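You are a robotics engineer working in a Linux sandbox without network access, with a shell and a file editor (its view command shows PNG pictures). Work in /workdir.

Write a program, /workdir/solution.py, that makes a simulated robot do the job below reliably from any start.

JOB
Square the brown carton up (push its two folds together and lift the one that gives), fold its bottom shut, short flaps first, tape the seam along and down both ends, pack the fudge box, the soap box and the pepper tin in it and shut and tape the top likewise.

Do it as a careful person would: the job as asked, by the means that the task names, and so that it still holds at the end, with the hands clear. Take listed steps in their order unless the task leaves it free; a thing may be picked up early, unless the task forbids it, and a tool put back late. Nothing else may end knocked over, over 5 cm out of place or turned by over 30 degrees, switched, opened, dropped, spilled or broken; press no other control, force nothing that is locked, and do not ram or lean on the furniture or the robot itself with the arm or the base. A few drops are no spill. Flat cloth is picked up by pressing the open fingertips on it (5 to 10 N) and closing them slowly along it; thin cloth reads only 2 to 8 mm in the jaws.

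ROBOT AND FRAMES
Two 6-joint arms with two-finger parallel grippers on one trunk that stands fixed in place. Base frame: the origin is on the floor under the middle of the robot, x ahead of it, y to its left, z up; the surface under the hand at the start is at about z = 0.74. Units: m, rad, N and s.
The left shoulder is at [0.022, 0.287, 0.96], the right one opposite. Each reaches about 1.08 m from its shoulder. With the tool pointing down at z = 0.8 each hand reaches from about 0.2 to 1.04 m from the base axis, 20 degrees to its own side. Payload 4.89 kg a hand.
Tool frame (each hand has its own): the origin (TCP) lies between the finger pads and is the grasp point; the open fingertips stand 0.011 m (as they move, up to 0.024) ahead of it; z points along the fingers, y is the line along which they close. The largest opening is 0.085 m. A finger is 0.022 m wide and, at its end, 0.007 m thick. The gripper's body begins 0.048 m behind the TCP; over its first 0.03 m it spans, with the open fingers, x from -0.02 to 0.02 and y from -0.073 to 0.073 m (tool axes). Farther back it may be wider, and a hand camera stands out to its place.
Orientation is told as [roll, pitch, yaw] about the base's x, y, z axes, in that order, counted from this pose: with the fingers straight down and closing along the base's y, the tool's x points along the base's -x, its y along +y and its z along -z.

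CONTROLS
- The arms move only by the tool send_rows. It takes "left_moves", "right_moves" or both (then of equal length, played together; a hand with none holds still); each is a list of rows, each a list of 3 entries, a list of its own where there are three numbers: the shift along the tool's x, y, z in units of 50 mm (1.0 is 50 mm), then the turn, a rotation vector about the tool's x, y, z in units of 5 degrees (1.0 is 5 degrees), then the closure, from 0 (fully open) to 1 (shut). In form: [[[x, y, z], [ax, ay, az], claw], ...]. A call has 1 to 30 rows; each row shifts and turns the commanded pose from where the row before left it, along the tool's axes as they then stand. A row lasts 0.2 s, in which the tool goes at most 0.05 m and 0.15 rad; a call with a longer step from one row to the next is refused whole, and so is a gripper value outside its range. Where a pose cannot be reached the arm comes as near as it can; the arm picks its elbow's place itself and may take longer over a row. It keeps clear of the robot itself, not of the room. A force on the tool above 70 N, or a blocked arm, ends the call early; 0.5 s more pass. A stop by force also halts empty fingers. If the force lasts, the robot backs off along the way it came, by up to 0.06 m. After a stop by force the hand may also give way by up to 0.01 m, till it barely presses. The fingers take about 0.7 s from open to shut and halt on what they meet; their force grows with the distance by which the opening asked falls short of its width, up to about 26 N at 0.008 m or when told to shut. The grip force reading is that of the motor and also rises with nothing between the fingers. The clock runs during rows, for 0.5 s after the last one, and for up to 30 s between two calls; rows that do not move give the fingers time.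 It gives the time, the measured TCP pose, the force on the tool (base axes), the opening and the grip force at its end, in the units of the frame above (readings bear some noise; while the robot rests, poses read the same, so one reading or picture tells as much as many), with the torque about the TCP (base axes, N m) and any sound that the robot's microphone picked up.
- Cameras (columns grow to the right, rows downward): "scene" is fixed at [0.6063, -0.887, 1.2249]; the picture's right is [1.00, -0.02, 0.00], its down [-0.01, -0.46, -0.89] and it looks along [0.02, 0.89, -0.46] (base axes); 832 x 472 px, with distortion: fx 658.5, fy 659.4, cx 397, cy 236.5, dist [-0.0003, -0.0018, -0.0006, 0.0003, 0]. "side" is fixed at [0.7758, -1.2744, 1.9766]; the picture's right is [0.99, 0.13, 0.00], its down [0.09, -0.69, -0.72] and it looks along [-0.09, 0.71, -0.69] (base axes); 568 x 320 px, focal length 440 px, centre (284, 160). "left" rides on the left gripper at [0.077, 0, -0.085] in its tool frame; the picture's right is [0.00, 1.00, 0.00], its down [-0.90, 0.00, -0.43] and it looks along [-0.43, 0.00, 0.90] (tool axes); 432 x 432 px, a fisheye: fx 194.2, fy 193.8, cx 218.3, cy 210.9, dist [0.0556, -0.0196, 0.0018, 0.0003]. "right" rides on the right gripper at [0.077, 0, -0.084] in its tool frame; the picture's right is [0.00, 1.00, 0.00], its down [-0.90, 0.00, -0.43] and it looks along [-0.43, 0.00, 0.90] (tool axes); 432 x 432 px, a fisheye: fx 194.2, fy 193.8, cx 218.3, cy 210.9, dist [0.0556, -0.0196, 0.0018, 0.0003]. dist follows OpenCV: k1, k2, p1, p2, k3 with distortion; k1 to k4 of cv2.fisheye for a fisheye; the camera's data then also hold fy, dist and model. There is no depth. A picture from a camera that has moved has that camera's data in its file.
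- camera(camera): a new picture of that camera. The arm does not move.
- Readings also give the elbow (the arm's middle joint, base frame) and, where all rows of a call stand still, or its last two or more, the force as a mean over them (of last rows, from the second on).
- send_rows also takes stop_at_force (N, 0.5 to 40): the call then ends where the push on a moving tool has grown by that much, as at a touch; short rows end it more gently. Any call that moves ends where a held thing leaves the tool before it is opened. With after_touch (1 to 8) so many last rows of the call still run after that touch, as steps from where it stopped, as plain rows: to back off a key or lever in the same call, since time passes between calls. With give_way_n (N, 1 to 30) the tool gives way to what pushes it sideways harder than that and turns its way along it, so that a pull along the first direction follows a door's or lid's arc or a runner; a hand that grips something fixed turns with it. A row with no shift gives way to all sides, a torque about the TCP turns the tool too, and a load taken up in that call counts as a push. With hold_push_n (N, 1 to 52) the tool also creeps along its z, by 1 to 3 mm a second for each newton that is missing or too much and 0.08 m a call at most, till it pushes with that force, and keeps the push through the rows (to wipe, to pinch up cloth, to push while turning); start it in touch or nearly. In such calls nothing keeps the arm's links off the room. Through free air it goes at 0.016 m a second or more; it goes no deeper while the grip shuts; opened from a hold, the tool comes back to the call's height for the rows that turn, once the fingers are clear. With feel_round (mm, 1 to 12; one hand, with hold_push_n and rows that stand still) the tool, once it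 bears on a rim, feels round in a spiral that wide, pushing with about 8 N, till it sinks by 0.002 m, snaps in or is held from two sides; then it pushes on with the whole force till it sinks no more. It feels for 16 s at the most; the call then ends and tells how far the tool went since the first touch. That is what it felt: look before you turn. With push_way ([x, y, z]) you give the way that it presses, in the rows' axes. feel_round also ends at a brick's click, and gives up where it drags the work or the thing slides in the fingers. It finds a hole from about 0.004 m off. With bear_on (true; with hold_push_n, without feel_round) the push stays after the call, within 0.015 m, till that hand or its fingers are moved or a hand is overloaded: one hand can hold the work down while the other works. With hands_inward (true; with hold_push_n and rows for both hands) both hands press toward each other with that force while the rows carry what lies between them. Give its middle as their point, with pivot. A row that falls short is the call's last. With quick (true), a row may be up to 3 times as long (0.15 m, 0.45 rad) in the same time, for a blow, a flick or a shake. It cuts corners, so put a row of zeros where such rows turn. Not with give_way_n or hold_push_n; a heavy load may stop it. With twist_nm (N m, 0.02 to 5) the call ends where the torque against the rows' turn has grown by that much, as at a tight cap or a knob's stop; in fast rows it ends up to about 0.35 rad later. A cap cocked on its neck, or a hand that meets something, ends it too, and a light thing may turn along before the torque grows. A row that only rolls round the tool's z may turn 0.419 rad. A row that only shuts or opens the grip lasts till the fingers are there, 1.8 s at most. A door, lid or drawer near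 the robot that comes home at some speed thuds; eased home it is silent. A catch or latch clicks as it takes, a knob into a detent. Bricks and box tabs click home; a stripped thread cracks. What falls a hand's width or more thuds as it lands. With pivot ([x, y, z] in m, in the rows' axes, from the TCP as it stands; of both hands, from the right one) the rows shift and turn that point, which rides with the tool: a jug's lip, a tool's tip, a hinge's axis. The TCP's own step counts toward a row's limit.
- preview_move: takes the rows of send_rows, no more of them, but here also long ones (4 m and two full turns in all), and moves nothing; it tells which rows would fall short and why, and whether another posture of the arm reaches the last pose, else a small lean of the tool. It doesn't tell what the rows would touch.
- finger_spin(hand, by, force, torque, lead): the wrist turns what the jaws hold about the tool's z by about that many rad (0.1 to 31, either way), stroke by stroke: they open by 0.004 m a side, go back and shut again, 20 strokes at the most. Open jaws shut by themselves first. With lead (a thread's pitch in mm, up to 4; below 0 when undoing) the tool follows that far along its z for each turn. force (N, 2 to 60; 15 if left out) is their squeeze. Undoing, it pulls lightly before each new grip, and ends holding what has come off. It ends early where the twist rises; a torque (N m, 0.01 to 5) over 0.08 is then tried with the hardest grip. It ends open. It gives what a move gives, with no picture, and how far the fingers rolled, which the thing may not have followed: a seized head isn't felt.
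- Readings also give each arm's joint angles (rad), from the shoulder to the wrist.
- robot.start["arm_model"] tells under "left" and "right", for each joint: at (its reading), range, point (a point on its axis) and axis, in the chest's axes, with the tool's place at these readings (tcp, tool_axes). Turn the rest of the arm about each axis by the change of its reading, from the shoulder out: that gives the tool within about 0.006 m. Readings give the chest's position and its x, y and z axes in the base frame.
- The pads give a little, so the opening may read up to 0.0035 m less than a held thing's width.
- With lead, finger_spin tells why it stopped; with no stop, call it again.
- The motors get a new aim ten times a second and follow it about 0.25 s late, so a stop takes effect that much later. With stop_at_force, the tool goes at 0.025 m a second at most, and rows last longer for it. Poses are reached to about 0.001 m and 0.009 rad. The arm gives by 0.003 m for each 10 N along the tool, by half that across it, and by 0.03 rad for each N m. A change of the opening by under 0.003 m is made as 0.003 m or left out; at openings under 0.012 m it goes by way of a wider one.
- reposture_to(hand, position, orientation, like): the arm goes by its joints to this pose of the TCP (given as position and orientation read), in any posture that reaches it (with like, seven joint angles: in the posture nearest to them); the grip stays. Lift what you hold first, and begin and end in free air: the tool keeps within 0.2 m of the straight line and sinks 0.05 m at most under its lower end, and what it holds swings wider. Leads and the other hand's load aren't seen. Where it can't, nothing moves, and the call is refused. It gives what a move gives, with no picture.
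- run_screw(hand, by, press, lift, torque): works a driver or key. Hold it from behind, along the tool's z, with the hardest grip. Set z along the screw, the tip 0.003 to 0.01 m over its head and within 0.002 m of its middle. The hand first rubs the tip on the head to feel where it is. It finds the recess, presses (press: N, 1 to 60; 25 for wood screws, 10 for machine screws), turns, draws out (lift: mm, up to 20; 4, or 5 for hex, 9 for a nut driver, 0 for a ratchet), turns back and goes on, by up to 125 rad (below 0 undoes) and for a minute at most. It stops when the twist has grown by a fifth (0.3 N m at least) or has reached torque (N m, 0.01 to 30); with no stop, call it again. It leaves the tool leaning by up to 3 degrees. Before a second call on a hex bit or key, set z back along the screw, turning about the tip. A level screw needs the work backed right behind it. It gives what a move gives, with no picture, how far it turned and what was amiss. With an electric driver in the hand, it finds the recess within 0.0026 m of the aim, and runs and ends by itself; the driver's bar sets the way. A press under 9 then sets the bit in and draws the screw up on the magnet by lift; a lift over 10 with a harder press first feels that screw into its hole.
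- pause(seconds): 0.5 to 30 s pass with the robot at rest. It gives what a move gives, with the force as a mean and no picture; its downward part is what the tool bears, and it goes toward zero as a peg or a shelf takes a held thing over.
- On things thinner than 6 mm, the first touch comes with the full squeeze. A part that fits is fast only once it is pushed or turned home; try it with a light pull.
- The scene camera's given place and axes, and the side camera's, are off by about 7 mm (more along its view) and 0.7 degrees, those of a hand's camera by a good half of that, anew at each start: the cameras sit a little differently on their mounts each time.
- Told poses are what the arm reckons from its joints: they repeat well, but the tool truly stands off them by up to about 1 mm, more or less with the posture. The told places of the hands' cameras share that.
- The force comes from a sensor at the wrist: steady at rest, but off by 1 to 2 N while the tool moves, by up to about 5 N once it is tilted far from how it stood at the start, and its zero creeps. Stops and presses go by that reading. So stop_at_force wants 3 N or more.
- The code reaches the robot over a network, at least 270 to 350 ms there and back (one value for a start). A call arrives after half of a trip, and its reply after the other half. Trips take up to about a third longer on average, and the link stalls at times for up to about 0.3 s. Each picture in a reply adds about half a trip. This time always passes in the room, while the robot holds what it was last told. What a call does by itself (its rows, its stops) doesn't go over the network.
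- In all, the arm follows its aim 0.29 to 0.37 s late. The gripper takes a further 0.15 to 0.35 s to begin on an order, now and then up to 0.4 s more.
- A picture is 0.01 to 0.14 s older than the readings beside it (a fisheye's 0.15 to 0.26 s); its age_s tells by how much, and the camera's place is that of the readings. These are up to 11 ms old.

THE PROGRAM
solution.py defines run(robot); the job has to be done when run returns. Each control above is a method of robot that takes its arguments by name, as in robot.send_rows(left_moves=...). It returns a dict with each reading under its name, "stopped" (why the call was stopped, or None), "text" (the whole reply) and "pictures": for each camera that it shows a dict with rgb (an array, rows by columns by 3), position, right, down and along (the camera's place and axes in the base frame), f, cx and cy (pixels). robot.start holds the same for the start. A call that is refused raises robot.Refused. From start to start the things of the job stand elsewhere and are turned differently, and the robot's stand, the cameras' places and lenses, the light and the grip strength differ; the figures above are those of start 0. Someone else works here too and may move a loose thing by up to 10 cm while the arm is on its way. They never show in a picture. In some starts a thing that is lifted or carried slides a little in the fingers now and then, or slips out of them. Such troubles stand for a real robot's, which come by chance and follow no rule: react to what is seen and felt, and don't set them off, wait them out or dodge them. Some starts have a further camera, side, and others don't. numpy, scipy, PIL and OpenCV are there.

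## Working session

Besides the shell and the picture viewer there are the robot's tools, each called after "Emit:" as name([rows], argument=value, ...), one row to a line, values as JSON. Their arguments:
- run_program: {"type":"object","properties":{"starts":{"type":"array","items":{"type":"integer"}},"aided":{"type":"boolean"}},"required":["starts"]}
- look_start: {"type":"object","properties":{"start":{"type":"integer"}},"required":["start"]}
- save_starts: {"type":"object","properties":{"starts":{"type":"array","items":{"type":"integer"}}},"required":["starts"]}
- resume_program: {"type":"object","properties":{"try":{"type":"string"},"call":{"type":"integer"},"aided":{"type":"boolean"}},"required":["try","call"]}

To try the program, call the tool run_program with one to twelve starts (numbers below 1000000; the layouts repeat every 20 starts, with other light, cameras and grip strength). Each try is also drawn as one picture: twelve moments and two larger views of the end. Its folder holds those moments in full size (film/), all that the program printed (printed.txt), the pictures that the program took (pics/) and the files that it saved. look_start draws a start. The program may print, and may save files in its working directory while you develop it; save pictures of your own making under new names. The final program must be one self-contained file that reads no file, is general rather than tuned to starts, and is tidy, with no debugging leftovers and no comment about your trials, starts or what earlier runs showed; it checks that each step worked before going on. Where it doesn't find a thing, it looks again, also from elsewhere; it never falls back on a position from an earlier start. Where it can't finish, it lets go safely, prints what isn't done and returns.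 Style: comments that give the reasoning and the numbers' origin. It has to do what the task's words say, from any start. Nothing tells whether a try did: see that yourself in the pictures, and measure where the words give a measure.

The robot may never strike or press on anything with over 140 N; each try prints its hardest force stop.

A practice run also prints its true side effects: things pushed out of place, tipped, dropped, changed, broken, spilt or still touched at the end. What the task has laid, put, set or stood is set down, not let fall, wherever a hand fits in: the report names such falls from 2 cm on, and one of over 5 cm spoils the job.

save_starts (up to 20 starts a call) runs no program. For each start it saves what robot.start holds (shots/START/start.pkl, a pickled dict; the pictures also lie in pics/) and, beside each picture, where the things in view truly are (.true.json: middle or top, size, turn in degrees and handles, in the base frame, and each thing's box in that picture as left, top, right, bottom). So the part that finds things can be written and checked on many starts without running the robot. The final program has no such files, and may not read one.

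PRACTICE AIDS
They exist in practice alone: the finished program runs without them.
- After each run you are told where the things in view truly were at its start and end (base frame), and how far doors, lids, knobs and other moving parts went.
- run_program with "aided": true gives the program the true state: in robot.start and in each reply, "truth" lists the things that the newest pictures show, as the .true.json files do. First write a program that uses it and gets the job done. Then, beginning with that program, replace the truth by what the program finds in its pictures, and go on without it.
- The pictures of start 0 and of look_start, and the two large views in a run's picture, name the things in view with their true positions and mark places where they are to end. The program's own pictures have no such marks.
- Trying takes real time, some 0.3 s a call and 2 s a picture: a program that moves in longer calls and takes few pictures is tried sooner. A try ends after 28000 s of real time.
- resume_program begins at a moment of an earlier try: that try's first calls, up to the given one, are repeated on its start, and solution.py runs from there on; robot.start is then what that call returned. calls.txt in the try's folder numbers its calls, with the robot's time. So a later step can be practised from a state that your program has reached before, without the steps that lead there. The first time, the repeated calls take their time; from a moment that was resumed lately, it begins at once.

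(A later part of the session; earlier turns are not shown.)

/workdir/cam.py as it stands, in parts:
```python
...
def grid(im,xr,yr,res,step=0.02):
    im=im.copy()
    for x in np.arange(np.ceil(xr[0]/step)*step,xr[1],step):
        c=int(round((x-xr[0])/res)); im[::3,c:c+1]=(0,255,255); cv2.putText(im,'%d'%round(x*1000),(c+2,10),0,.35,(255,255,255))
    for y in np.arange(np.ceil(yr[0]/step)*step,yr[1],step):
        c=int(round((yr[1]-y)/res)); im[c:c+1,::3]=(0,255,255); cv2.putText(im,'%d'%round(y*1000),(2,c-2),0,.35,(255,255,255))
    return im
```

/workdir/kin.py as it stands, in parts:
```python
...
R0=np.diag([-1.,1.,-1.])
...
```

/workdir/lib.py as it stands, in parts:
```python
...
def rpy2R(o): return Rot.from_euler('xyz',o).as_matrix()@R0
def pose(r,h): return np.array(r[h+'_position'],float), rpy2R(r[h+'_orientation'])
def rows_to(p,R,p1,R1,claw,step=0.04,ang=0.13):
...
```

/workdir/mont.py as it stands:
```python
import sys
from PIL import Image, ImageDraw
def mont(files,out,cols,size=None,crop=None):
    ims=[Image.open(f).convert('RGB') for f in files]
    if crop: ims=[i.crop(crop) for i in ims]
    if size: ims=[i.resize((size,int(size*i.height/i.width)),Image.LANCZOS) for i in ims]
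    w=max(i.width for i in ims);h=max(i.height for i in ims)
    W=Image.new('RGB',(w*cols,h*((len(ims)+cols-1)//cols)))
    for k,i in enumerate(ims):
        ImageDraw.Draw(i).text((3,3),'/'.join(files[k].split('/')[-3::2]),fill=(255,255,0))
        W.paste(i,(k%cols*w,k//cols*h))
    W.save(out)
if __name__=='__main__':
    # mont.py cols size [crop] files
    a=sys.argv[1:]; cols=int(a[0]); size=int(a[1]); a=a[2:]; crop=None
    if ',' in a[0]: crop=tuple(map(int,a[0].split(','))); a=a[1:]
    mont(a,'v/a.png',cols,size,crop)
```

View /workdir/v/a.png

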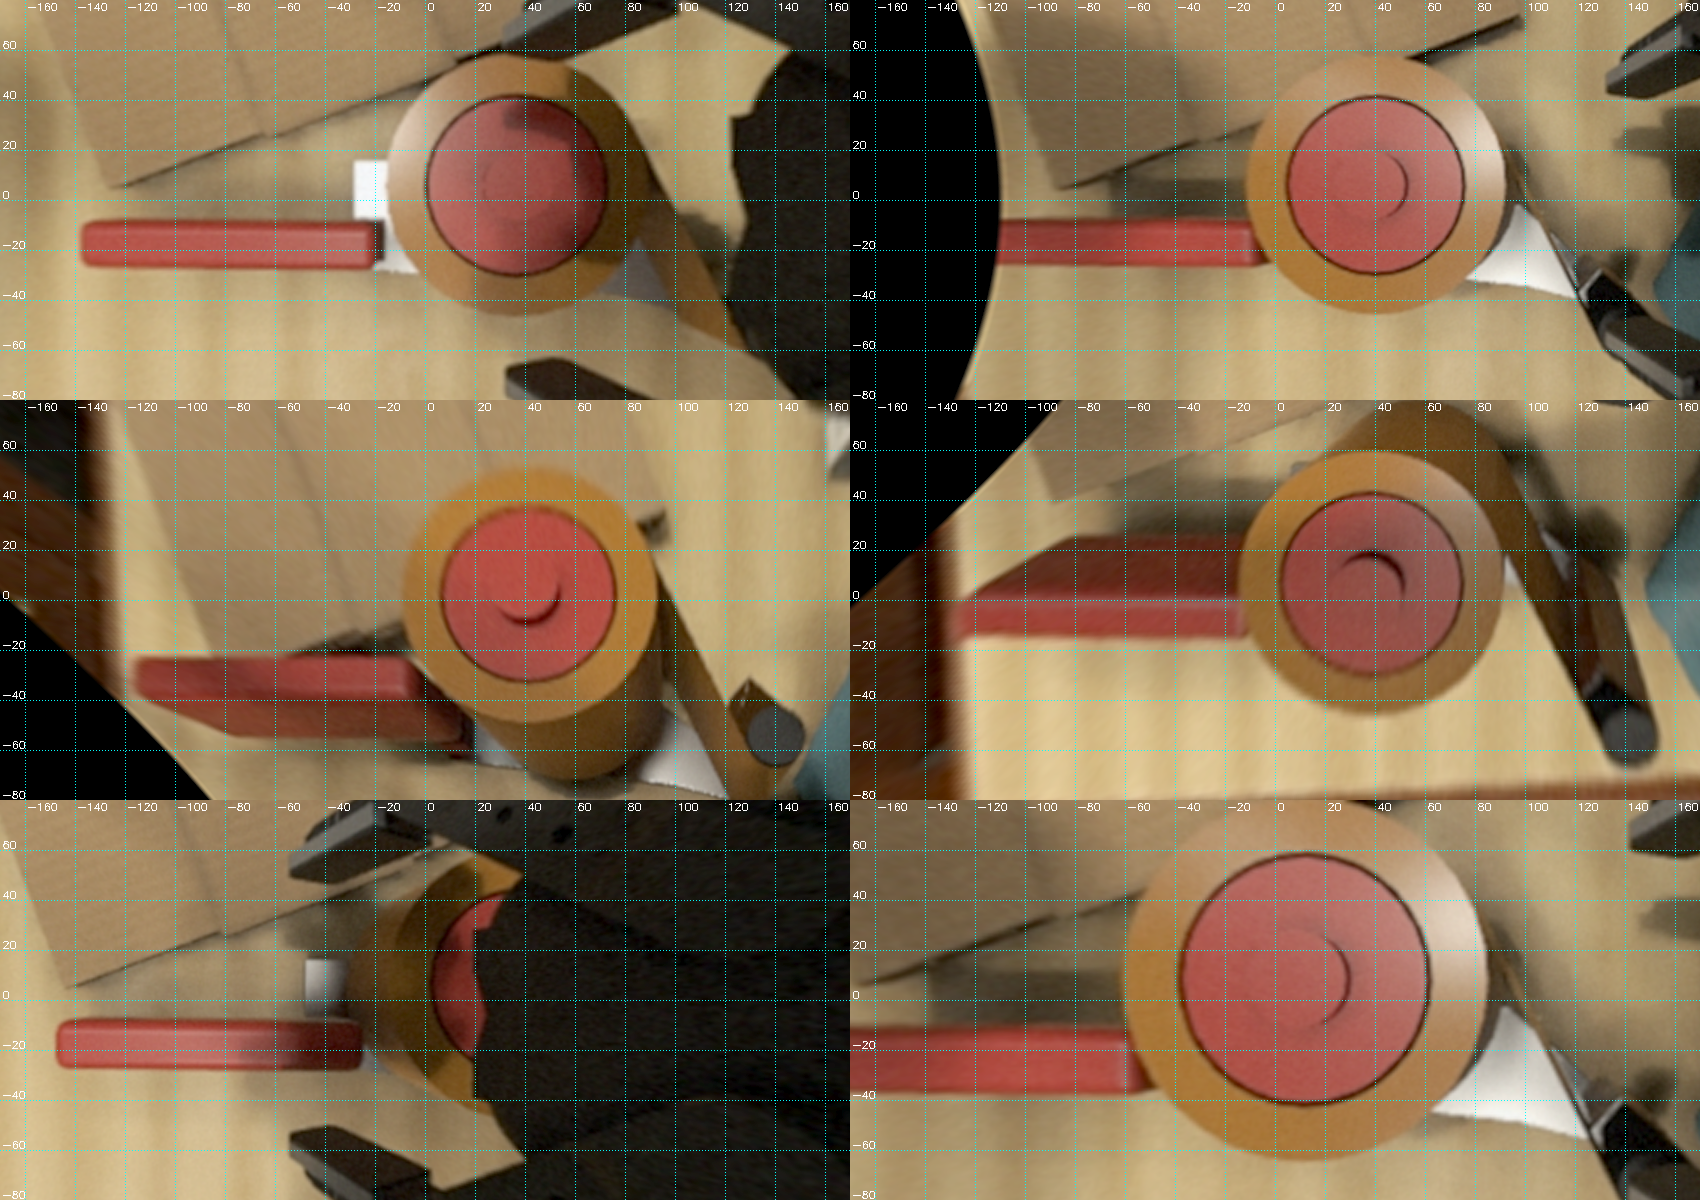

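```bash
cd /workdir
cat > bot.py <<'E'
import numpy as np, time
from scipy.spatial.transform import Rotation as Rot
from kin import *
Z=np.array([0,0,1.])
def unit(v): v=np.asarray(v,float); return v/np.linalg.norm(v)
def tool(z,x):
    z=unit(z); x=unit(np.asarray(x,float)-z*(z@x)); return np.c_[x,np.cross(z,x),z]
def rpy2R(o): return Rot.from_euler('xyz',o).as_matrix()@R0
def rv(R): return Rot.from_matrix(R).as_rotvec()
def ex(v): return Rot.from_rotvec(v).as_matrix()
np.set_printoptions(precision=4,suppress=True,linewidth=200)
class Bot:
    def __init__(s,robot):
        s.robot=robot; s.r=robot.start; s.cmd={}; s.claw={}
        for h in ('left','right'):
            s.cmd[h]=s.pose(h); s.claw[h]=1.0 if s.r[h+'_grasp_force']>8 else float(np.clip(1-s.r[h+'_opening']/.085,0,1))
    def pose(s,h): return np.array(s.r[h+'_position'],float),rpy2R(s.r[h+'_orientation'])
    def F(s,h): return np.array(s.r[h+'_ft_force'])
    def T(s,h): return np.array(s.r[h+'_ft_torque'])
    def q(s,h): return np.array(s.r[h+'_joint angles'])[[0,1,3,4,5,6]]
    def play(s,paths,**o):
        n=max(len(p) for p in paths.values())
        for i in range(0,n,30):
            a={}
            for h,P in paths.items():
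                P=list(P)+[P[-1]]*(n-len(P)); p,R=s.cmd[h]; rows=[]
                for w in P[i:i+30]:
                    if len(w)>2: s.claw[h]=float(w[2])
                    rows.append([(R.T@(w[0]-p)/.05).tolist(),(np.degrees(rv(R.T@w[1]))/5).tolist(),s.claw[h]]); p,R=w[0],w[1]
                a[h+'_moves']=rows; s.cmd[h]=(np.array(p),R)
            s.r=s.robot.send_rows(**a,**o)
            odd=[l for l in s.r['text'].split('\n') if not l.startswith(('clock','left_','right_','chest','left joints','right joints'))]
            if odd: print('  !',s.r['clock'],odd)
            if s.r['stopped'] or any('out of reach' in l for l in odd):
                for h in paths: s.cmd[h]=s.pose(h)
                return False
        return True
    def line(s,a,b,n):
        w=rv(a[1].T@b[1])
        return [(a[0]+(b[0]-a[0])*k/n,a[1]@ex(w*k/n))+tuple(b[2:]) for k in range(1,n+1)]
    def go(s,step=.04,turn=.13,**k):
        t={h:k.pop(h) for h in ('left','right') if h in k}
        t={h:(v if isinstance(v,list) else [v]) for h,v in t.items()}
        cur={h:s.cmd[h] for h in t}; P={h:[] for h in t}
        for i in range(max(len(v) for v in t.values())):
            nx={h:v[min(i,len(v)-1)] for h,v in t.items()}
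            n=int(np.ceil(max(max(np.linalg.norm(nx[h][0]-cur[h][0])/step,np.linalg.norm(rv(cur[h][1].T@nx[h][1]))/turn,.1) for h in t)))
            for h in t: P[h]+=s.line(cur[h],nx[h],n)
            cur=nx
        return s.play(P,**k)
    def shift(s,h,d,**k): return s.go(**{h:(s.cmd[h][0]+np.array(d),s.cmd[h][1])},**k)
    def grip(s,**c): return s.play({h:[s.cmd[h]+(v,)] for h,v in c.items()})
    def rest(s,t=.5): s.r=s.robot.pause(seconds=t)
    def pic(s,c):
        r=s.robot.camera(camera=c); s.truth={t['name']:t for t in r.get('truth',[])}; return r['pictures'][c]
    def show(s,tag='',hs=('left','right')):
        print(tag,s.r['clock'],*[f"{h[0]} p{s.pose(h)[0]} dp{(1000*(s.pose(h)[0]-s.cmd[h][0])).round(1)} F{s.F(h)} T{s.T(h)} o{s.r[h+'_opening']} g{s.r[h+'_grasp_force']}" for h in hs])
    def angles(s,tag='',c='side'):
        s.pic(c)
        print(tag,{k.replace('brown carton ',''):t['now'] for k,t in s.truth.items() if 'now' in t},{k:v for k,v in s.truth.get('brown carton',{}).items() if k in('centre','yaw','tilt')})
E
cat > solution.py <<'E'
import sys; sys.path.insert(0,'/workdir')
from bot import *
def run(robot):
    b=Bot(robot)
    c=np.array([0.633,-0.018,0.74]); a=np.radians(-45); X=np.array([np.cos(a),np.sin(a),0]); Y=np.cross(Z,X)
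    RL=tool(-Z,-X); RR=tool(-Z,X)
    # right hand: x axis away from the carton needs a turn of 135 deg
    pl=c-.15*X; pr=c+.32*X
    b.go(left=[(pl+.2*Z,RL,.45),(pl+.045*Z,RL)],right=[(pr+.2*Z,RR,.45),(pr+.045*Z,RR)])
    b.show('above'); print(b.q('left'),b.q('right'))
    for h in ('left','right'):
        b.shift(h,-.04*Z,step=.004,stop_at_force=4); b.show('touch',[h]); print(b.r['text'] if h=='left' else '')
        b.rest(); b.show('rest',[h])
        if h=='left':
            b.shift(h,-.003*Z); b.show('press',[h]); b.shift(h,0*Z); b.show('zero',[h]); b.shift(h,0*Z); b.show('zero',[h]); b.shift(h,.003*Z); b.show('back',[h])
        b.shift(h,.003*Z); b.show('up',[h])
    b.shift('left',.019*X,step=.005); b.show('l')
    b.shift('right',-.04*X,step=.003,stop_at_force=8); b.show('push'); b.rest(); b.show('rest')
    b.angles()
    p0=b.cmd['right'][0]
    def arc(al): al=np.radians(al); return p0+.17*((np.cos(al)-1)*X+(np.sin(al)-np.sin(np.radians(2)))*Z)
    for a0,a1 in ((2,6),(6,12),(12,24),(24,44),(44,66),(66,90)):
        b.play({'right':[(arc(al),RR) for al in np.linspace(a0,a1,9)[1:]]}); b.show(a1); b.angles(c='scene')
    b.shift('right',.1*X,step=.01); b.rest(1); b.angles('released',c='scene')
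    b.rest(5); b.angles('released')
E
```

```text
(no output)
```

Emit:
run_program(starts=[13], aided=true)

```text
start 13: the program ran to its end; ended at 57 s after 32 calls; force stops 0; side effects: none; picture: runs/004_start13/film.png
truly, at the start (base frame, m): brown carton middle [0.633, -0.018, 0.742], turned -45.0 degrees; fudge box middle [0.385, 0.103, 0.767], turned -45.0 degrees; brown carton inside top [0.601, -0.049, 0.828], turned -45.0 degrees; soap box middle [0.463, 0.18, 0.766], turned -45.0 degrees; pepper tin middle [0.541, 0.258, 0.768], turned -45.0 degrees; brown carton back bottom flap middle [0.687, -0.204, 0.752], turned to 0.0 degrees (shut 90.0, open 0.0); brown carton right bottom flap middle [0.714, -0.226, 0.745], turned to -0.0 degrees (shut 90.0, open 0.0); brown carton back wall middle [0.753, -0.138, 0.752], turned to 178.0 degrees (shut 90.0, open 0.0); open gear bag middle [0.654, 0.421, 0.794]; brown carton back top flap middle [0.819, -0.071, 0.752], turned to 0.0 degrees (shut 90.0, open 0.0); brown carton front bottom flap middle [0.567, -0.084, 0.742], turned to 0.0 degrees (shut 90.0, open 0.0); narrow board middle [0.463, 0.18, 0.744], turned -45.0 degrees; brown carton left bottom flap middle [0.544, -0.056, 0.749], turned to 0.0 degrees (shut 90.0, open 0.0); red tape gun middle [0.936, -0.301, 0.769], turned 45.0 degrees; brown carton left wall middle [0.608, 0.007, 0.749], turned to 2.0 degrees (shut 90.0, open 0.0); brown carton front top flap middle [0.699, 0.049, 0.742], turned to 0.0 degrees (shut 90.0, open 0.0)
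truly, at the end (base frame, m): brown carton middle [0.632, -0.017, 0.742], turned -45.0 degrees; fudge box middle [0.385, 0.103, 0.767], turned -45.0 degrees; brown carton inside top [0.6, -0.048, 0.828], turned -45.0 degrees; soap box middle [0.463, 0.18, 0.766], turned -45.0 degrees; pepper tin middle [0.541, 0.258, 0.768], turned -45.0 degrees; brown carton left wall middle [0.607, 0.008, 0.749], turned to 2.0 degrees (shut 90.0, open 0.0); narrow board middle [0.463, 0.18, 0.744], turned -45.0 degrees; brown carton left top flap middle [0.67, 0.071, 0.749], turned to 0.0 degrees (shut 90.0, open 0.0); brown carton left bottom flap middle [0.543, -0.056, 0.749], turned to 0.0 degrees (shut 90.0, open 0.0); brown carton front top flap middle [0.698, 0.049, 0.742], turned to 0.0 degrees (shut 90.0, open 0.0); brown carton front bottom flap middle [0.565, -0.083, 0.742], turned to 0.0 degrees (shut 90.0, open 0.0); brown carton back wall middle [0.752, -0.137, 0.752], turned to 178.0 degrees (shut 90.0, open 0.0); brown carton right bottom flap middle [0.713, -0.226, 0.745], turned to -0.0 degrees (shut 90.0, open 0.0); brown carton back top flap middle [0.818, -0.071, 0.752], turned to 0.0 degrees (shut 90.0, open 0.0); brown carton back bottom flap middle [0.685, -0.204, 0.752], turned to 0.0 degrees (shut 90.0, open 0.0); red tape gun middle [0.936, -0.301, 0.769], turned 45.0 degrees
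truly, parts that move: brown carton back bottom flap turns from 90 (shut) to 0 (open) degrees: 0 at the start, 0 to 0 on the way, 0 at the end; brown carton right bottom flap turns from 90 (shut) to 0 (open) degrees: -0 at the start, -0 to -0 on the way, -0 at the end; brown carton back wall turns from 90 (shut) to 0 (open) degrees: 178 at the start, 178 to 178 on the way, 178 at the end; brown carton back top flap turns from 90 (shut) to 0 (open) degrees: 0 at the start, 0 to 0 on the way, 0 at the end; brown carton front bottom flap turns from 90 (shut) to 0 (open) degrees: 0 at the start, 0 to 0 on the way, 0 at the end; brown carton left bottom flap turns from 90 (shut) to 0 (open) degrees: 0 at the start, 0 to 0 on the way, 0 at the end; brown carton left wall turns from 90 (shut) to 0 (open) degrees: 2 at the start, 2 to 2 on the way, 2 at the end; brown carton front top flap turns from 90 (shut) to 0 (open) degrees: 0 at the start, 0 to 0 on the way, 0 at the end
'centre': [0.632, -0.017, 0.742], 'yaw': -45.0, 'tilt': 0}
24 35.6 l p[0.5392 0.076  0.764 ] dp[-1.1  1.  -0.2] F[-0.5 -0.2 -0.2] T[ 0.04 -0.06  0.01] o0.0471 g0.0 r p[ 0.8345 -0.2196  0.8276] dp[1.  0.  0.2] F[ 0.1  0.5 -0.6] T[-0.05  0.01  0.  ] o0.0471 g0.0
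 {'left wall': 2.0, 'left top flap': 0.0, 'left bottom flap': 0.0, 'back wall': 178.0, 'right bottom flap': -0.0, 'front top flap': 0.0, 'front bottom flap': 0.0, 'back top flap': 0.0, 'back bottom flap': 0.0} {'centre': [0.632, -0.017, 0.742], 'yaw': -45.0, 'tilt': 0}
44 38.6 l p[0.5392 0.076  0.764 ] dp[-1.1  1.  -0.2] F[-0.4 -0.4  0.1] T[ 0.06 -0.05 -0.01] o0.0471 g0.0 r p[ 0.811  -0.1957  0.8767] dp[0.8 0.6 0.3] F[ 0.  -0.1 -0.2] T[0.03 0.02 0.02] o0.0471 g0.0
 {'left wall': 2.0, 'left top flap': 0.0, 'left bottom flap': 0.0, 'back wall': 178.0, 'front top flap': 0.0, 'front bottom flap': 0.0, 'right bottom flap': -0.0, 'back top flap': 0.0, 'back bottom flap': 0.0} {'centre': [0.632, -0.017, 0.742], 'yaw': -45.0, 'tilt': 0}
66 41.6 l p[0.5392 0.076  0.764 ] dp[-1.1  1.  -0.2] F[-0.3 -0.5 -0.3] T[ 0.08 -0.04 -0.01] o0.0471 g0.1 r p[ 0.7732 -0.1588  0.9141] dp[ 0.6 -0.1  0.5] F[-0.3  0.1  0.1] T[-0.01 -0.06  0.01] o0.0471 g0.1
 {'left wall': 2.0, 'left top flap': 0.0, 'left bottom flap': 0.0, 'front top flap': 0.0, 'front bottom flap': 0.0, 'back wall': 178.0, 'back top flap': 0.0, 'back bottom flap': 0.0, 'right bottom flap': -0.0} {'centre': [0.632, -0.017, 0.742], 'yaw': -45.0, 'tilt': 0}
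90 44.7 l p[0.5392 0.076  0.764 ] dp[-1.1  1.  -0.2] F[ 0.1 -0.1  0.1] T[0.02 0.03 0.  ] o0.0471 g0.1 r p[ 0.7247 -0.1102  0.9283] dp[ 1.  -0.4  0. ] F[ 0.3 -0.1  0.2] T[0.05 0.05 0.01] o0.0471 g0.0
 {'left wall': 2.0, 'left top flap': 0.0, 'left bottom flap': 0.0, 'front top flap': 0.0, 'front bottom flap': 0.0, 'back wall': 178.0, 'back top flap': 0.0, 'back bottom flap': 0.0, 'right bottom flap': -0.0} {'centre': [0.632, -0.017, 0.742], 'yaw': -45.0, 'tilt': 0}
released {'left wall': 2.0, 'left top flap': 0.0, 'left bottom flap': 0.0, 'front top flap': 0.0, 'front bottom flap': 0.0, 'back wall': 178.0, 'right bottom flap': -0.0, 'back top flap': 0.0, 'back bottom flap': 0.0} {'centre': [0.632, -0.017, 0.742], 'yaw': -45.0, 'tilt': 0}
released {'left wall': 2.0, 'left top flap': 0.0, 'left bottom flap': 0.0, 'front top flap': 0.0, 'front bottom flap': 0.0, 'back wall': 178.0, 'right bottom flap': -0.0, 'back top flap': 0.0, 'back bottom flap': 0.0} {'centre': [0.632, -0.017, 0.742], 'yaw': -45.0, 'tilt': 0}
```

```bash
cd /workdir; grep -v "left wall\|^left_\|^right_" runs/004_start13/printed.txt | cut -c1-260 | head -30
```

```text
above 5.5 l p[0.527  0.0884 0.7861] dp[0.1 0.3 1.1] F[ 0.3  0.1 -0.5] T[-0.02  0.05  0.01] o0.0471 g0.1 r p[ 0.8594 -0.2443  0.7861] dp[ 0.1 -0.   1.1] F[-0.1  0.3  0.4] T[-0.02 -0.01  0.03] o0.0471 g0.2
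[ 0.379  0.511  1.941  2.447  1.567 -0.41 ] [ 0.052  0.984  1.026  2.005  1.573 -2.304]
  ! 8.1 ["stopped in row 9 (left hand): the force on the tool changed by as much as was asked; the commanded pose now lies on the row's line, as far along as the tool got"]
touch 8.1 l p[0.5269 0.0884 0.7612] dp[0. 0. 0.] F[ 0.3 -0.2  0.3] T[-0.01  0.    0.01] o0.0471 g0.3
clock: 8.1
left joints allow a turn about the tool's z of: [2.618, -3.316]
chest position: [0.0001, -0.0001, 0.9599]
chest axes: [[1.0, 0.0, 0.0], [0.0, 1.0, 0.0], [0.0, 0.0, 1.0]]
stopped in row 9 (left hand): the force on the tool changed by as much as was asked; the commanded pose now lies on the row's line, as far along as the tool got
rest 9.4 l p[0.5269 0.0885 0.7612] dp[0.  0.1 0. ] F[-0.4  0.2  0.8] T[-0.04 -0.04  0.02] o0.0471 g0.1
press 10.6 l p[0.527  0.0885 0.761 ] dp[0.1 0.1 2.8] F[-1.5  1.1  7.6] T[0.07 0.   0.02] o0.0475 g1.0
zero 11.8 l p[0.527  0.0885 0.761 ] dp[0.1 0.1 2.8] F[-1.4  0.7  7.6] T[0.1 0.  0. ] o0.0475 g1.2
zero 13.0 l p[0.527  0.0885 0.761 ] dp[0.1 0.1 2.8] F[-1.3  1.1  7.6] T[0.04 0.01 0.03] o0.0475 g0.5
back 14.1 l p[0.5269 0.0885 0.7612] dp[0.  0.1 0. ] F[-0.4 -0.3  1.1] T[ 0.01 -0.02  0.01] o0.0471 g0.0
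up 15.3 l p[0.5269 0.0887 0.764 ] dp[ 0.   0.3 -0.2] F[-0.1  0.3 -0.3] T[-0.04  0.   -0.01] o0.0471 g0.0
  ! 18.1 ["stopped in row 10 (right hand): the force on the tool changed by as much as was asked; the commanded pose now lies on the row's line, as far along as the tool got"]
touch 18.1 r p[ 0.8598 -0.2442  0.7613] dp[0. 0. 0.] F[-0.7 -0.1  1.1] T[-0.01 -0.05  0.02] o0.0471 g0.2

rest 19.4 r p[ 0.8598 -0.2442  0.7613] dp[0. 0. 0.] F[-0.7  0.   0.8] T[-0.02 -0.08  0.02] o0.0471 g0.1
up 20.5 r p[ 0.8588 -0.2438  0.7638] dp[-1.   0.4 -0.5] F[0.1 0.2 0. ] T[-0.01  0.04  0.01] o0.0471 g0.1
l 22.3 l p[0.5404 0.075  0.7643] dp[0.1 0.  0.1] F[-0.6  1.1 -0.2] T[-0.09 -0.03  0.  ] o0.0471 g0.0 r p[ 0.8589 -0.2438  0.7638] dp[-0.9  0.4 -0.5] F[0.1 0.2 0. ] T[-0.01  0.03  0.01] o0.0471 g0.0
  ! 25.1 ["stopped in row 10 (right hand): the force on the tool changed by as much as was asked; the commanded pose now lies on the row's line, as far along as the tool got"]
push 25.1 l p[0.5391 0.0762 0.764 ] dp[-1.2  1.2 -0.2] F[-1.8  1.3  1.1] T[ 0.02 -0.06 -0.01] o0.0471 g0.0 r p[ 0.8439 -0.23    0.7642] dp[0. 0. 0.] F[ 1.  -0.9 -0.3] T[ 0.    0.02 -0.02] o0.0471 g0.0
rest 26.4 l p[0.5391 0.076  0.764 ] dp[-1.2  1.  -0.2] F[-0.6  0.2 -0.3] T[0.05 0.02 0.  ] o0.0471 g0.0 r p[ 0.844  -0.2302  0.7643] dp[ 0.1 -0.2  0.1] F[0.5 0.1 0.1] T[-0.08  0.02 -0.01] o0.0471 g0.0
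6 29.5 l p[0.5392 0.076  0.7641] dp[-1.1  1.  -0.1] F[-0.5  0.1  0. ] T[ 0.01 -0.03 -0.02] o0.0471 g0.1 r p[ 0.8437 -0.2292  0.7763] dp[0.5 0.1 0.3] F[ 0.5 -0.1 -0.5] T[0.03 0.08 0.01] o0.0471 g0.1
12 32.5 l p[0.5392 0.076  0.764 ] dp[-1.1  1.  -0.2] F[0.  0.1 0.3] T[-0.01  0.01 -0.01] o0.0471 g0.1 r p[ 0.8421 -0.2272  0.7941] dp[0.8 0.2 0.5] F[ 0.5 -0.2  0.1] T[0.05 0.08 0.  ] o0.0471 g0.0
24 35.6 l p[0.5392 0.076  0.764 ] dp[-1.1  1.  -0.2] F[-0.5 -0.2 -0.2] T[ 0.04 -0.06  0.01] o0.0471 g0.0 r p[ 0.8345 -0.2196  0.8276] dp[1.  0.  0.2] F[ 0.1  0.5 -0.6] T[-0.05  0.01  0.  ] o0.0471 g0.0
44 38.6 l p[0.5392 0.076  0.764 ] dp[-1.1  1.  -0.2] F[-0.4 -0.4  0.1] T[ 0.06 -0.05 -0.01] o0.0471 g0.0 r p[ 0.811  -0.1957  0.8767] dp[0.8 0.6 0.3] F[ 0.  -0.1 -0.2] T[0.03 0.02 0.02] o0.0471 g0.0
66 41.6 l p[0.5392 0.076  0.764 ] dp[-1.1  1.  -0.2] F[-0.3 -0.5 -0.3] T[ 0.08 -0.04 -0.01] o0.0471 g0.1 r p[ 0.7732 -0.1588  0.9141] dp[ 0.6 -0.1  0.5] F[-0.3  0.1  0.1] T[-0.01 -0.06  0.01] o0.0471 g0.1
90 44.7 l p[0.5392 0.076  0.764 ] dp[-1.1  1.  -0.2] F[ 0.1 -0.1  0.1] T[0.02 0.03 0.  ] o0.0471 g0.1 r p[ 0.7247 -0.1102  0.9283] dp[ 1.  -0.4  0. ] F[ 0.3 -0.1  0.2] T[0.05 0.05 0.01] o0.0471 g0.0
```

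```bash
cd /workdir; sed -n 12,16p runs/004_start13/calls.txt
cat > head.py <<'E'
import sys; sys.path.insert(0,'/workdir')
from bot import *
E
sed -i "s/print(tag,{k.replace('brown carton ',''):t\['now'\] for k,t in s.truth.items() if 'now' in t},/print(tag,' '.join(sorted(''.join(w[0] for w in k.split()[2:]).replace('b','B',k.split()[2]=='back')+'%d'%t['now'] for k,t in s.truth.items() if 'now' in t)),/" bot.py
cat head.py - > solution.py <<'E'
def run(robot):
    b=Bot(robot)
    c=np.array([0.633,-0.018,0.74]); a=np.radians(-45); X=np.array([np.cos(a),np.sin(a),0]); Y=np.cross(Z,X)
    RR=b.cmd['right'][1]
    b.shift('right',-.004*X); b.show('pre')
    p0=b.cmd['right'][0]
    def arc(al): al=np.radians(al); return p0+.17*((np.cos(al)-1)*X+(np.sin(al)-np.sin(np.radians(2)))*Z)
    for a0,a1 in ((2,6),(6,12),(12,24),(24,44),(44,66),(66,90)):
        b.play({'right':[(arc(al),RR) for al in np.linspace(a0,a1,9)[1:]]}); b.show(a1); b.angles(c='scene')
    b.shift('right',.1*X,step=.01); b.rest(1); b.angles('released',c='scene')
    b.rest(5); b.angles('released')
E
```

```text
12 22.3 s send_rows
13 25.1 s send_rows
14 26.4 s pause
15 26.8 s camera
16 29.5 s send_rows
```

Emit:
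resume_program(try="004_start13", call=14, aided=true)

```text
start 13: the program crashed; ended at 43 s after 12 calls; force stops 1, the hardest at 77 N; side effects: carton right is still touched; carton left is still touched; picture: runs/005_start13/film.png
truly, at the start (base frame, m): brown carton middle [0.633, -0.018, 0.742], turned -45.0 degrees; fudge box middle [0.385, 0.103, 0.767], turned -45.0 degrees; brown carton inside top [0.601, -0.049, 0.828], turned -45.0 degrees; soap box middle [0.463, 0.18, 0.766], turned -45.0 degrees; pepper tin middle [0.541, 0.258, 0.768], turned -45.0 degrees; brown carton back bottom flap middle [0.687, -0.204, 0.752], turned to 0.0 degrees (shut 90.0, open 0.0); brown carton right bottom flap middle [0.714, -0.226, 0.745], turned to -0.0 degrees (shut 90.0, open 0.0); brown carton back wall middle [0.753, -0.138, 0.752], turned to 178.0 degrees (shut 90.0, open 0.0); open gear bag middle [0.654, 0.421, 0.794]; brown carton back top flap middle [0.819, -0.071, 0.752], turned to 0.0 degrees (shut 90.0, open 0.0); brown carton front bottom flap middle [0.567, -0.084, 0.742], turned to 0.0 degrees (shut 90.0, open 0.0); narrow board middle [0.463, 0.18, 0.744], turned -45.0 degrees; brown carton left bottom flap middle [0.544, -0.056, 0.749], turned to 0.0 degrees (shut 90.0, open 0.0); red tape gun middle [0.936, -0.301, 0.769], turned 45.0 degrees; brown carton left wall middle [0.608, 0.007, 0.749], turned to 2.0 degrees (shut 90.0, open 0.0); brown carton front top flap middle [0.699, 0.049, 0.742], turned to 0.0 degrees (shut 90.0, open 0.0)
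truly, at the end (base frame, m): brown carton middle [0.614, 0.0, 0.786], turned -45.0 degrees; fudge box middle [0.385, 0.103, 0.767], turned -45.0 degrees; brown carton inside top [0.559, -0.008, 0.867], turned -45.0 degrees; soap box middle [0.463, 0.18, 0.766], turned -45.0 degrees; pepper tin middle [0.541, 0.258, 0.768], turned -45.0 degrees; brown carton left wall middle [0.589, 0.025, 0.78], turned to 2.1 degrees (shut 90.0, open 0.0); brown carton right wall middle [0.747, -0.134, 0.866], turned to 2.1 degrees (shut 90.0, open 0.0); narrow board middle [0.463, 0.18, 0.744], turned -45.0 degrees; brown carton left top flap middle [0.653, 0.088, 0.78], turned to 0.0 degrees (shut 90.0, open 0.0); brown carton left bottom flap middle [0.525, -0.038, 0.78], turned to 0.0 degrees (shut 90.0, open 0.0); brown carton right top flap middle [0.811, -0.071, 0.866], turned to -0.0 degrees (shut 90.0, open 0.0); brown carton back wall middle [0.722, -0.109, 0.859], turned to 177.9 degrees (shut 90.0, open 0.0); brown carton right bottom flap middle [0.683, -0.197, 0.866], turned to -0.0 degrees (shut 90.0, open 0.0); brown carton front top flap middle [0.68, 0.066, 0.786], turned to -0.0 degrees (shut 90.0, open 0.0); brown carton front bottom flap middle [0.547, -0.066, 0.786], turned to -0.0 degrees (shut 90.0, open 0.0); brown carton back top flap middle [0.789, -0.043, 0.859], turned to 0.0 degrees (shut 90.0, open 0.0)
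truly, parts that move: brown carton back bottom flap turns from 90 (shut) to 0 (open) degrees: 0 at the start, 0 to 0 on the way, 0 at the end; brown carton right bottom flap turns from 90 (shut) to 0 (open) degrees: -0 at the start, -0 to -0 on the way, -0 at the end; brown carton back wall turns from 90 (shut) to 0 (open) degrees: 178 at the start, 177.9 to 178 on the way, 177.9 at the end; brown carton back top flap turns from 90 (shut) to 0 (open) degrees: 0 at the start, 0 to 0 on the way, 0 at the end; brown carton front bottom flap turns from 90 (shut) to 0 (open) degrees: 0 at the start, 0 to 0 on the way, -0 at the end; brown carton left bottom flap turns from 90 (shut) to 0 (open) degrees: 0 at the start, 0 to 0 on the way, 0 at the end; brown carton left wall turns from 90 (shut) to 0 (open) degrees: 2 at the start, 2 to 2.1 on the way, 2.1 at the end; brown carton front top flap turns from 90 (shut) to 0 (open) degrees: 0 at the start, 0 to 0 on the way, -0 at the end
.0 r p[ 0.8427 -0.2281  0.777 ] dp[ 1.9 -1.5  0.8] F[ 4.4 -4.2 -0.6] T[-0.11 -0.03  0.  ] o0.0471 g0.0
 Bbf0 Btf0 Bw178 fbf0 ftf0 lbf0 ltf0 lw2 rbf0 {'centre': [0.63, -0.015, 0.745], 'yaw': -45.0, 'tilt': 2}
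12 33.2 l p[0.5375 0.0779 0.7639] dp[-1.5  1.9 -0.1] F[-5.6  5.5  1.7] T[0.12 0.09 0.  ] o0.0471 g0.3 r p[ 0.8414 -0.2271  0.7942] dp[ 2.6 -2.5  0.4] F[ 6.6 -6.1  0.1] T[-0.14 -0.04 -0.01] o0.0471 g0.0
 Bbf0 Btf0 Bw178 fbf0 ftf0 lbf0 ltf0 lw2 rbf0 {'centre': [0.63, -0.015, 0.75], 'yaw': -45.0, 'tilt': 4}
24 36.3 l p[0.5358 0.079  0.7638] dp[-3.2  3.  -0.2] F[-10.7  10.7   3.9] T[ 0.19  0.16 -0.02] o0.0471 g0.2 r p[ 0.8366 -0.2228  0.8304] dp[ 5.5 -5.9  2.8] F[ 12.6 -12.4   2.3] T[-0.26 -0.13  0.03] o0.0471 g0.1
 Bbf0 Btf0 Bw178 fbf0 ftf0 lbf0 ltf0 lw2 rbf0 {'centre': [0.627, -0.013, 0.761], 'yaw': -45.0, 'tilt': 9}
44 39.3 l p[0.5308 0.0836 0.7637] dp[-8.2  7.6 -0.3] F[-25.9  26.7   9. ] T[ 0.41  0.39 -0.05] o0.0475 g0.6 r p[ 0.8204 -0.2078  0.8875] dp[ 12.7 -14.3  10.9] F[ 32.5 -32.9  14.2] T[-0.7  -0.37  0.17] o0.0479 g1.9
 Bbf0 Btf0 Bw178 fbf0 ftf0 lbf0 ltf0 lw2 rbf0 {'centre': [0.62, -0.006, 0.778], 'yaw': -45.0, 'tilt': 17}
  ! 41.8 ['stops so far: 1, the hardest at 77 N', 'stopped in row 6 (right hand): the force on the tool passed its limit at 77 N (the readings are from after the stop); the commanded pose is now the measured one']
66 41.8 l p[0.5268 0.0881 0.7631] dp[-12.2  12.1  -0.9] F[-2.1  3.1  1.4] T[0.07 0.07 0.  ] o0.0475 g0.4 r p[ 0.8095 -0.1956  0.9152] dp[0. 0. 0.] F[ 1.9 -2.3  0.3] T[-0.04 -0.07  0.05] o0.0456 g0.1
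 Bbf0 Btf0 Bw177 fbf0 ftf0 lbf0 ltf0 lw2 rbf0 {'centre': [0.614, 0.0, 0.786], 'yaw': -45.0, 'tilt': 22}
Traceback (most recent call last):
  File "solution.py", line 11, in run
    b.play({'right':[(arc(al),RR) for al in np.linspace(a0,a1,9)[1:]]}); b.show(a1); b.angles(c='scene')
    ~~~~~~^^^^^^^^^^^^^^^^^^^^^^^^^^^^^^^^^^^^^^^^^^^^^^^^^^^^^^^^^^^^^
  File "/workdir/bot.py", line 31, in play
    s.r=s.robot.send_rows(**a,**o)
        ~~~~~~~~~~~~~~~~~^^^^^^^^^
Refused: row 1 steps farther than a row can; nothing moved
```

```bash
cd /workdir; python3 - <<'E'
s=open('bot.py').read()
s=s.replace("for h in paths: s.cmd[h]=s.pose(h)","for h in (s.cmd if 'limit' in str(s.r['stopped']) else paths): s.cmd[h]=s.pose(h)")
s=s.replace("""    def angles(s,tag='',c='side'):
        s.pic(c)
""","""    def angles(s,tag='',c=None):
        if c: s.pic(c)
        else: s.truth={t['name']:t for t in s.r.get('truth',[])}
""").replace("'%d'%t['now']","'%.1f'%t['now']")
s=s.replace("if odd: print('  !',s.r['clock'],odd)","if odd: print('  !',s.r['clock'],[o[:130] for o in odd if 'as much as was asked' not in o] or 'touch')")
s+='''
def look_R(cam,target,up):
    a=unit(np.array(target,float)-cam); d=-np.array(up,float); d=unit(d-a*(d@a))
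    C=np.array([[0,1,0],[-.903,0,-.43],[-.43,0,.903]]).T
    R=Rot.from_matrix(np.c_[np.cross(d,a),d,a]@C.T).as_matrix()
    return cam-R@np.array([.077,0,-.085]),R
'''
open('bot.py','w').write(s)
E
cat head.py - > solution.py <<'E'
def run(robot):
    b=Bot(robot)
    c=np.array([0.633,-0.018,0.74]); a=np.radians(-45); X=np.array([np.cos(a),np.sin(a),0]); Y=np.cross(Z,X)
    RR=b.cmd['right'][1]; p0=b.cmd['right'][0]; pl,RL=b.cmd['left']
    b.pic('left'); b.pic('right'); b.pic('scene')
    def test(tag,n=4):
        for k in range(n):
            b.shift('right',-.007*X,step=.003); b.angles(); t=b.truth
            print(tag,k,(b.F('right')@X).round(1),b.F('right')[2],t['brown carton left wall']['now'],t['brown carton']['tilt'])
            if t['brown carton left wall']['now']>8: return True
    def reset(dl,dr,ll=0,lr=0):
        b.go(right=(p0+.01*X,RR),step=.01)
        # lean about the fingertip's near edge
        def le(p,R,s,ang,dz):
            e=p+s*.011*X-.0212*Z; Q=ex(-s*Y*np.radians(ang)); return e+Q@(p-e)+dz*Z,Q@R
        b.go(right=le(p0+.01*X,RR,-1,lr,dr),left=le(pl,RL,1,ll,dl),step=.01)
        b.shift('right',-.008*X)
    if test('A'): return
    reset(0,.007)
    if test('B',5): return
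    reset(-.002,.0065,0,8)
    if test('C',5): return
    reset(0.001,.0065,8,8)
    if test('D',5): return
E
sed -i "s/b.angles(); t=b.truth/t={t['name']:t for t in b.r['truth']}/" solution.py
```

```text
(no output)
```

Emit:
resume_program(try="004_start13", call=14, aided=true)

```text
start 13: the program ran to its end; ended at 71 s after 31 calls; force stops 0; side effects: carton is still touched; carton back is still touched; carton left is still touched; picture: runs/006_start13/film.png
truly, at the start (base frame, m): brown carton middle [0.633, -0.018, 0.742], turned -45.0 degrees; fudge box middle [0.385, 0.103, 0.767], turned -45.0 degrees; brown carton inside top [0.601, -0.049, 0.828], turned -45.0 degrees; soap box middle [0.463, 0.18, 0.766], turned -45.0 degrees; pepper tin middle [0.541, 0.258, 0.768], turned -45.0 degrees; brown carton back bottom flap middle [0.687, -0.204, 0.752], turned to 0.0 degrees (shut 90.0, open 0.0); brown carton right bottom flap middle [0.714, -0.226, 0.745], turned to -0.0 degrees (shut 90.0, open 0.0); brown carton back wall middle [0.753, -0.138, 0.752], turned to 178.0 degrees (shut 90.0, open 0.0); open gear bag middle [0.654, 0.421, 0.794]; brown carton back top flap middle [0.819, -0.071, 0.752], turned to 0.0 degrees (shut 90.0, open 0.0); brown carton front bottom flap middle [0.567, -0.084, 0.742], turned to 0.0 degrees (shut 90.0, open 0.0); narrow board middle [0.463, 0.18, 0.744], turned -45.0 degrees; brown carton left bottom flap middle [0.544, -0.056, 0.749], turned to 0.0 degrees (shut 90.0, open 0.0); red tape gun middle [0.936, -0.301, 0.769], turned 45.0 degrees; brown carton left wall middle [0.608, 0.007, 0.749], turned to 2.0 degrees (shut 90.0, open 0.0); brown carton front top flap middle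 [0.699, 0.049, 0.742], turned to 0.0 degrees (shut 90.0, open 0.0)
truly, at the end (base frame, m): brown carton middle [0.622, -0.008, 0.742], turned -45.0 degrees; fudge box middle [0.385, 0.103, 0.767], turned -45.0 degrees; brown carton inside top [0.59, -0.04, 0.828], turned -45.0 degrees; soap box middle [0.463, 0.18, 0.766], turned -45.0 degrees; pepper tin middle [0.541, 0.258, 0.768], turned -45.0 degrees; brown carton left wall middle [0.597, 0.017, 0.751], turned to 3.5 degrees (shut 90.0, open 0.0); brown carton right wall middle [0.766, -0.154, 0.747], turned to 3.5 degrees (shut 90.0, open 0.0); narrow board middle [0.463, 0.18, 0.744], turned -45.0 degrees; red tape gun middle [0.936, -0.301, 0.769], turned 45.0 degrees; brown carton left top flap middle [0.661, 0.08, 0.751], turned to 0.0 degrees (shut 90.0, open 0.0); brown carton left bottom flap middle [0.533, -0.047, 0.751], turned to 0.0 degrees (shut 90.0, open 0.0); brown carton back wall middle [0.741, -0.129, 0.756], turned to 176.5 degrees (shut 90.0, open 0.0); brown carton right top flap middle [0.83, -0.091, 0.747], turned to -0.0 degrees (shut 90.0, open 0.0); brown carton right bottom flap middle [0.702, -0.217, 0.747], turned to -0.0 degrees (shut 90.0, open 0.0); brown carton back top flap middle [0.808, -0.063, 0.756], turned to 0.0 degrees (shut 90.0, open 0.0); brown carton back bottom flap middle [0.675, -0.195, 0.756], turned to 0.0 degrees (shut 90.0, open 0.0)
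truly, parts that move: brown carton back bottom flap turns from 90 (shut) to 0 (open) degrees: 0 at the start, 0 to 0 on the way, 0 at the end; brown carton right bottom flap turns from 90 (shut) to 0 (open) degrees: -0 at the start, -0 to -0 on the way, -0 at the end; brown carton back wall turns from 90 (shut) to 0 (open) degrees: 178 at the start, 176.3 to 178 on the way, 176.5 at the end; brown carton back top flap turns from 90 (shut) to 0 (open) degrees: 0 at the start, 0 to 0 on the way, 0 at the end; brown carton front bottom flap turns from 90 (shut) to 0 (open) degrees: 0 at the start, 0 to 0 on the way, 0 at the end; brown carton left bottom flap turns from 90 (shut) to 0 (open) degrees: 0 at the start, 0 to 0 on the way, 0 at the end; brown carton left wall turns from 90 (shut) to 0 (open) degrees: 2 at the start, 2 to 3.7 on the way, 3.5 at the end; brown carton front top flap turns from 90 (shut) to 0 (open) degrees: 0 at the start, 0 to 0 on the way, 0 at the end
A 0 9.3 -1.1 2.0 0
A 1 19.5 -0.8 2.0 0
A 2 29.1 0.9 2.9 0
A 3 39.5 1.1 3.3 0
B 0 6.6 -0.4 2.0 0
B 1 15.7 -0.5 2.5 0
B 2 24.5 0.2 2.7 0
B 3 35.5 1.3 3.1 0
B 4 44.5 1.2 3.5 0
C 0 6.0 -0.2 2.0 0
C 1 15.1 -0.1 2.4 0
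C 2 24.7 0.2 3.0 0
C 3 33.9 1.4 3.4 0
C 4 43.6 2.0 3.7 0
D 0 5.0 0.0 2.0 0
D 1 13.6 -0.3 2.3 0
D 2 23.3 0.2 2.8 0
D 3 32.2 1.0 3.3 0
D 4 42.9 1.2 3.5 0
```

```bash
cd /workdir; python3 - <<'E'
s=open('bot.py').read()
s=s.replace("def look_R","""def st(b,tag=''):
    t={t['name']:t for t in b.r['truth']}
    print(tag,b.r['clock'],' '.join(sorted(''.join(w[0] for w in k.split()[2:]).replace('b','B',k.split()[2]=='back')+'%.0f'%v['now'] for k,v in t.items() if 'now' in v)),*[v for k,v in t.get('brown carton',{}).items() if k in('centre','yaw','tilt')],'FL',b.F('left'),'FR',b.F('right'))
def look_R""")
open('bot.py','w').write(s)
E
cat head.py - > solution.py <<'E'
def run(robot):
    b=Bot(robot)
    c=np.array([0.633,-0.018,0.74]); a=np.radians(-45); X=np.array([np.cos(a),np.sin(a),0]); Y=np.cross(Z,X)
    RR=b.cmd['right'][1]; p0=b.cmd['right'][0]
    b.pic('scene')
    b.shift('right',-.026*X,step=.003); st(b,'pre')
    def arc(al):
        pre=np.interp(al,[3,6,15,30,60],[.026,.024,.012,.005,.002])
        al=np.radians(al); return p0+.17*((np.cos(al)-1)*X+(np.sin(al)-np.sin(np.radians(3)))*Z)-pre*X
    for a0,a1 in ((3,6),(6,12),(12,24),(24,44),(44,66),(66,90)):
        b.play({'right':[(arc(al),RR) for al in np.linspace(a0,a1,9)[1:]]}); st(b,a1)
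    b.pic('scene')
    b.shift('right',.1*X,step=.01); st(b,'released')
    b.rest(5); st(b)
E
```

```text
(no output)
```

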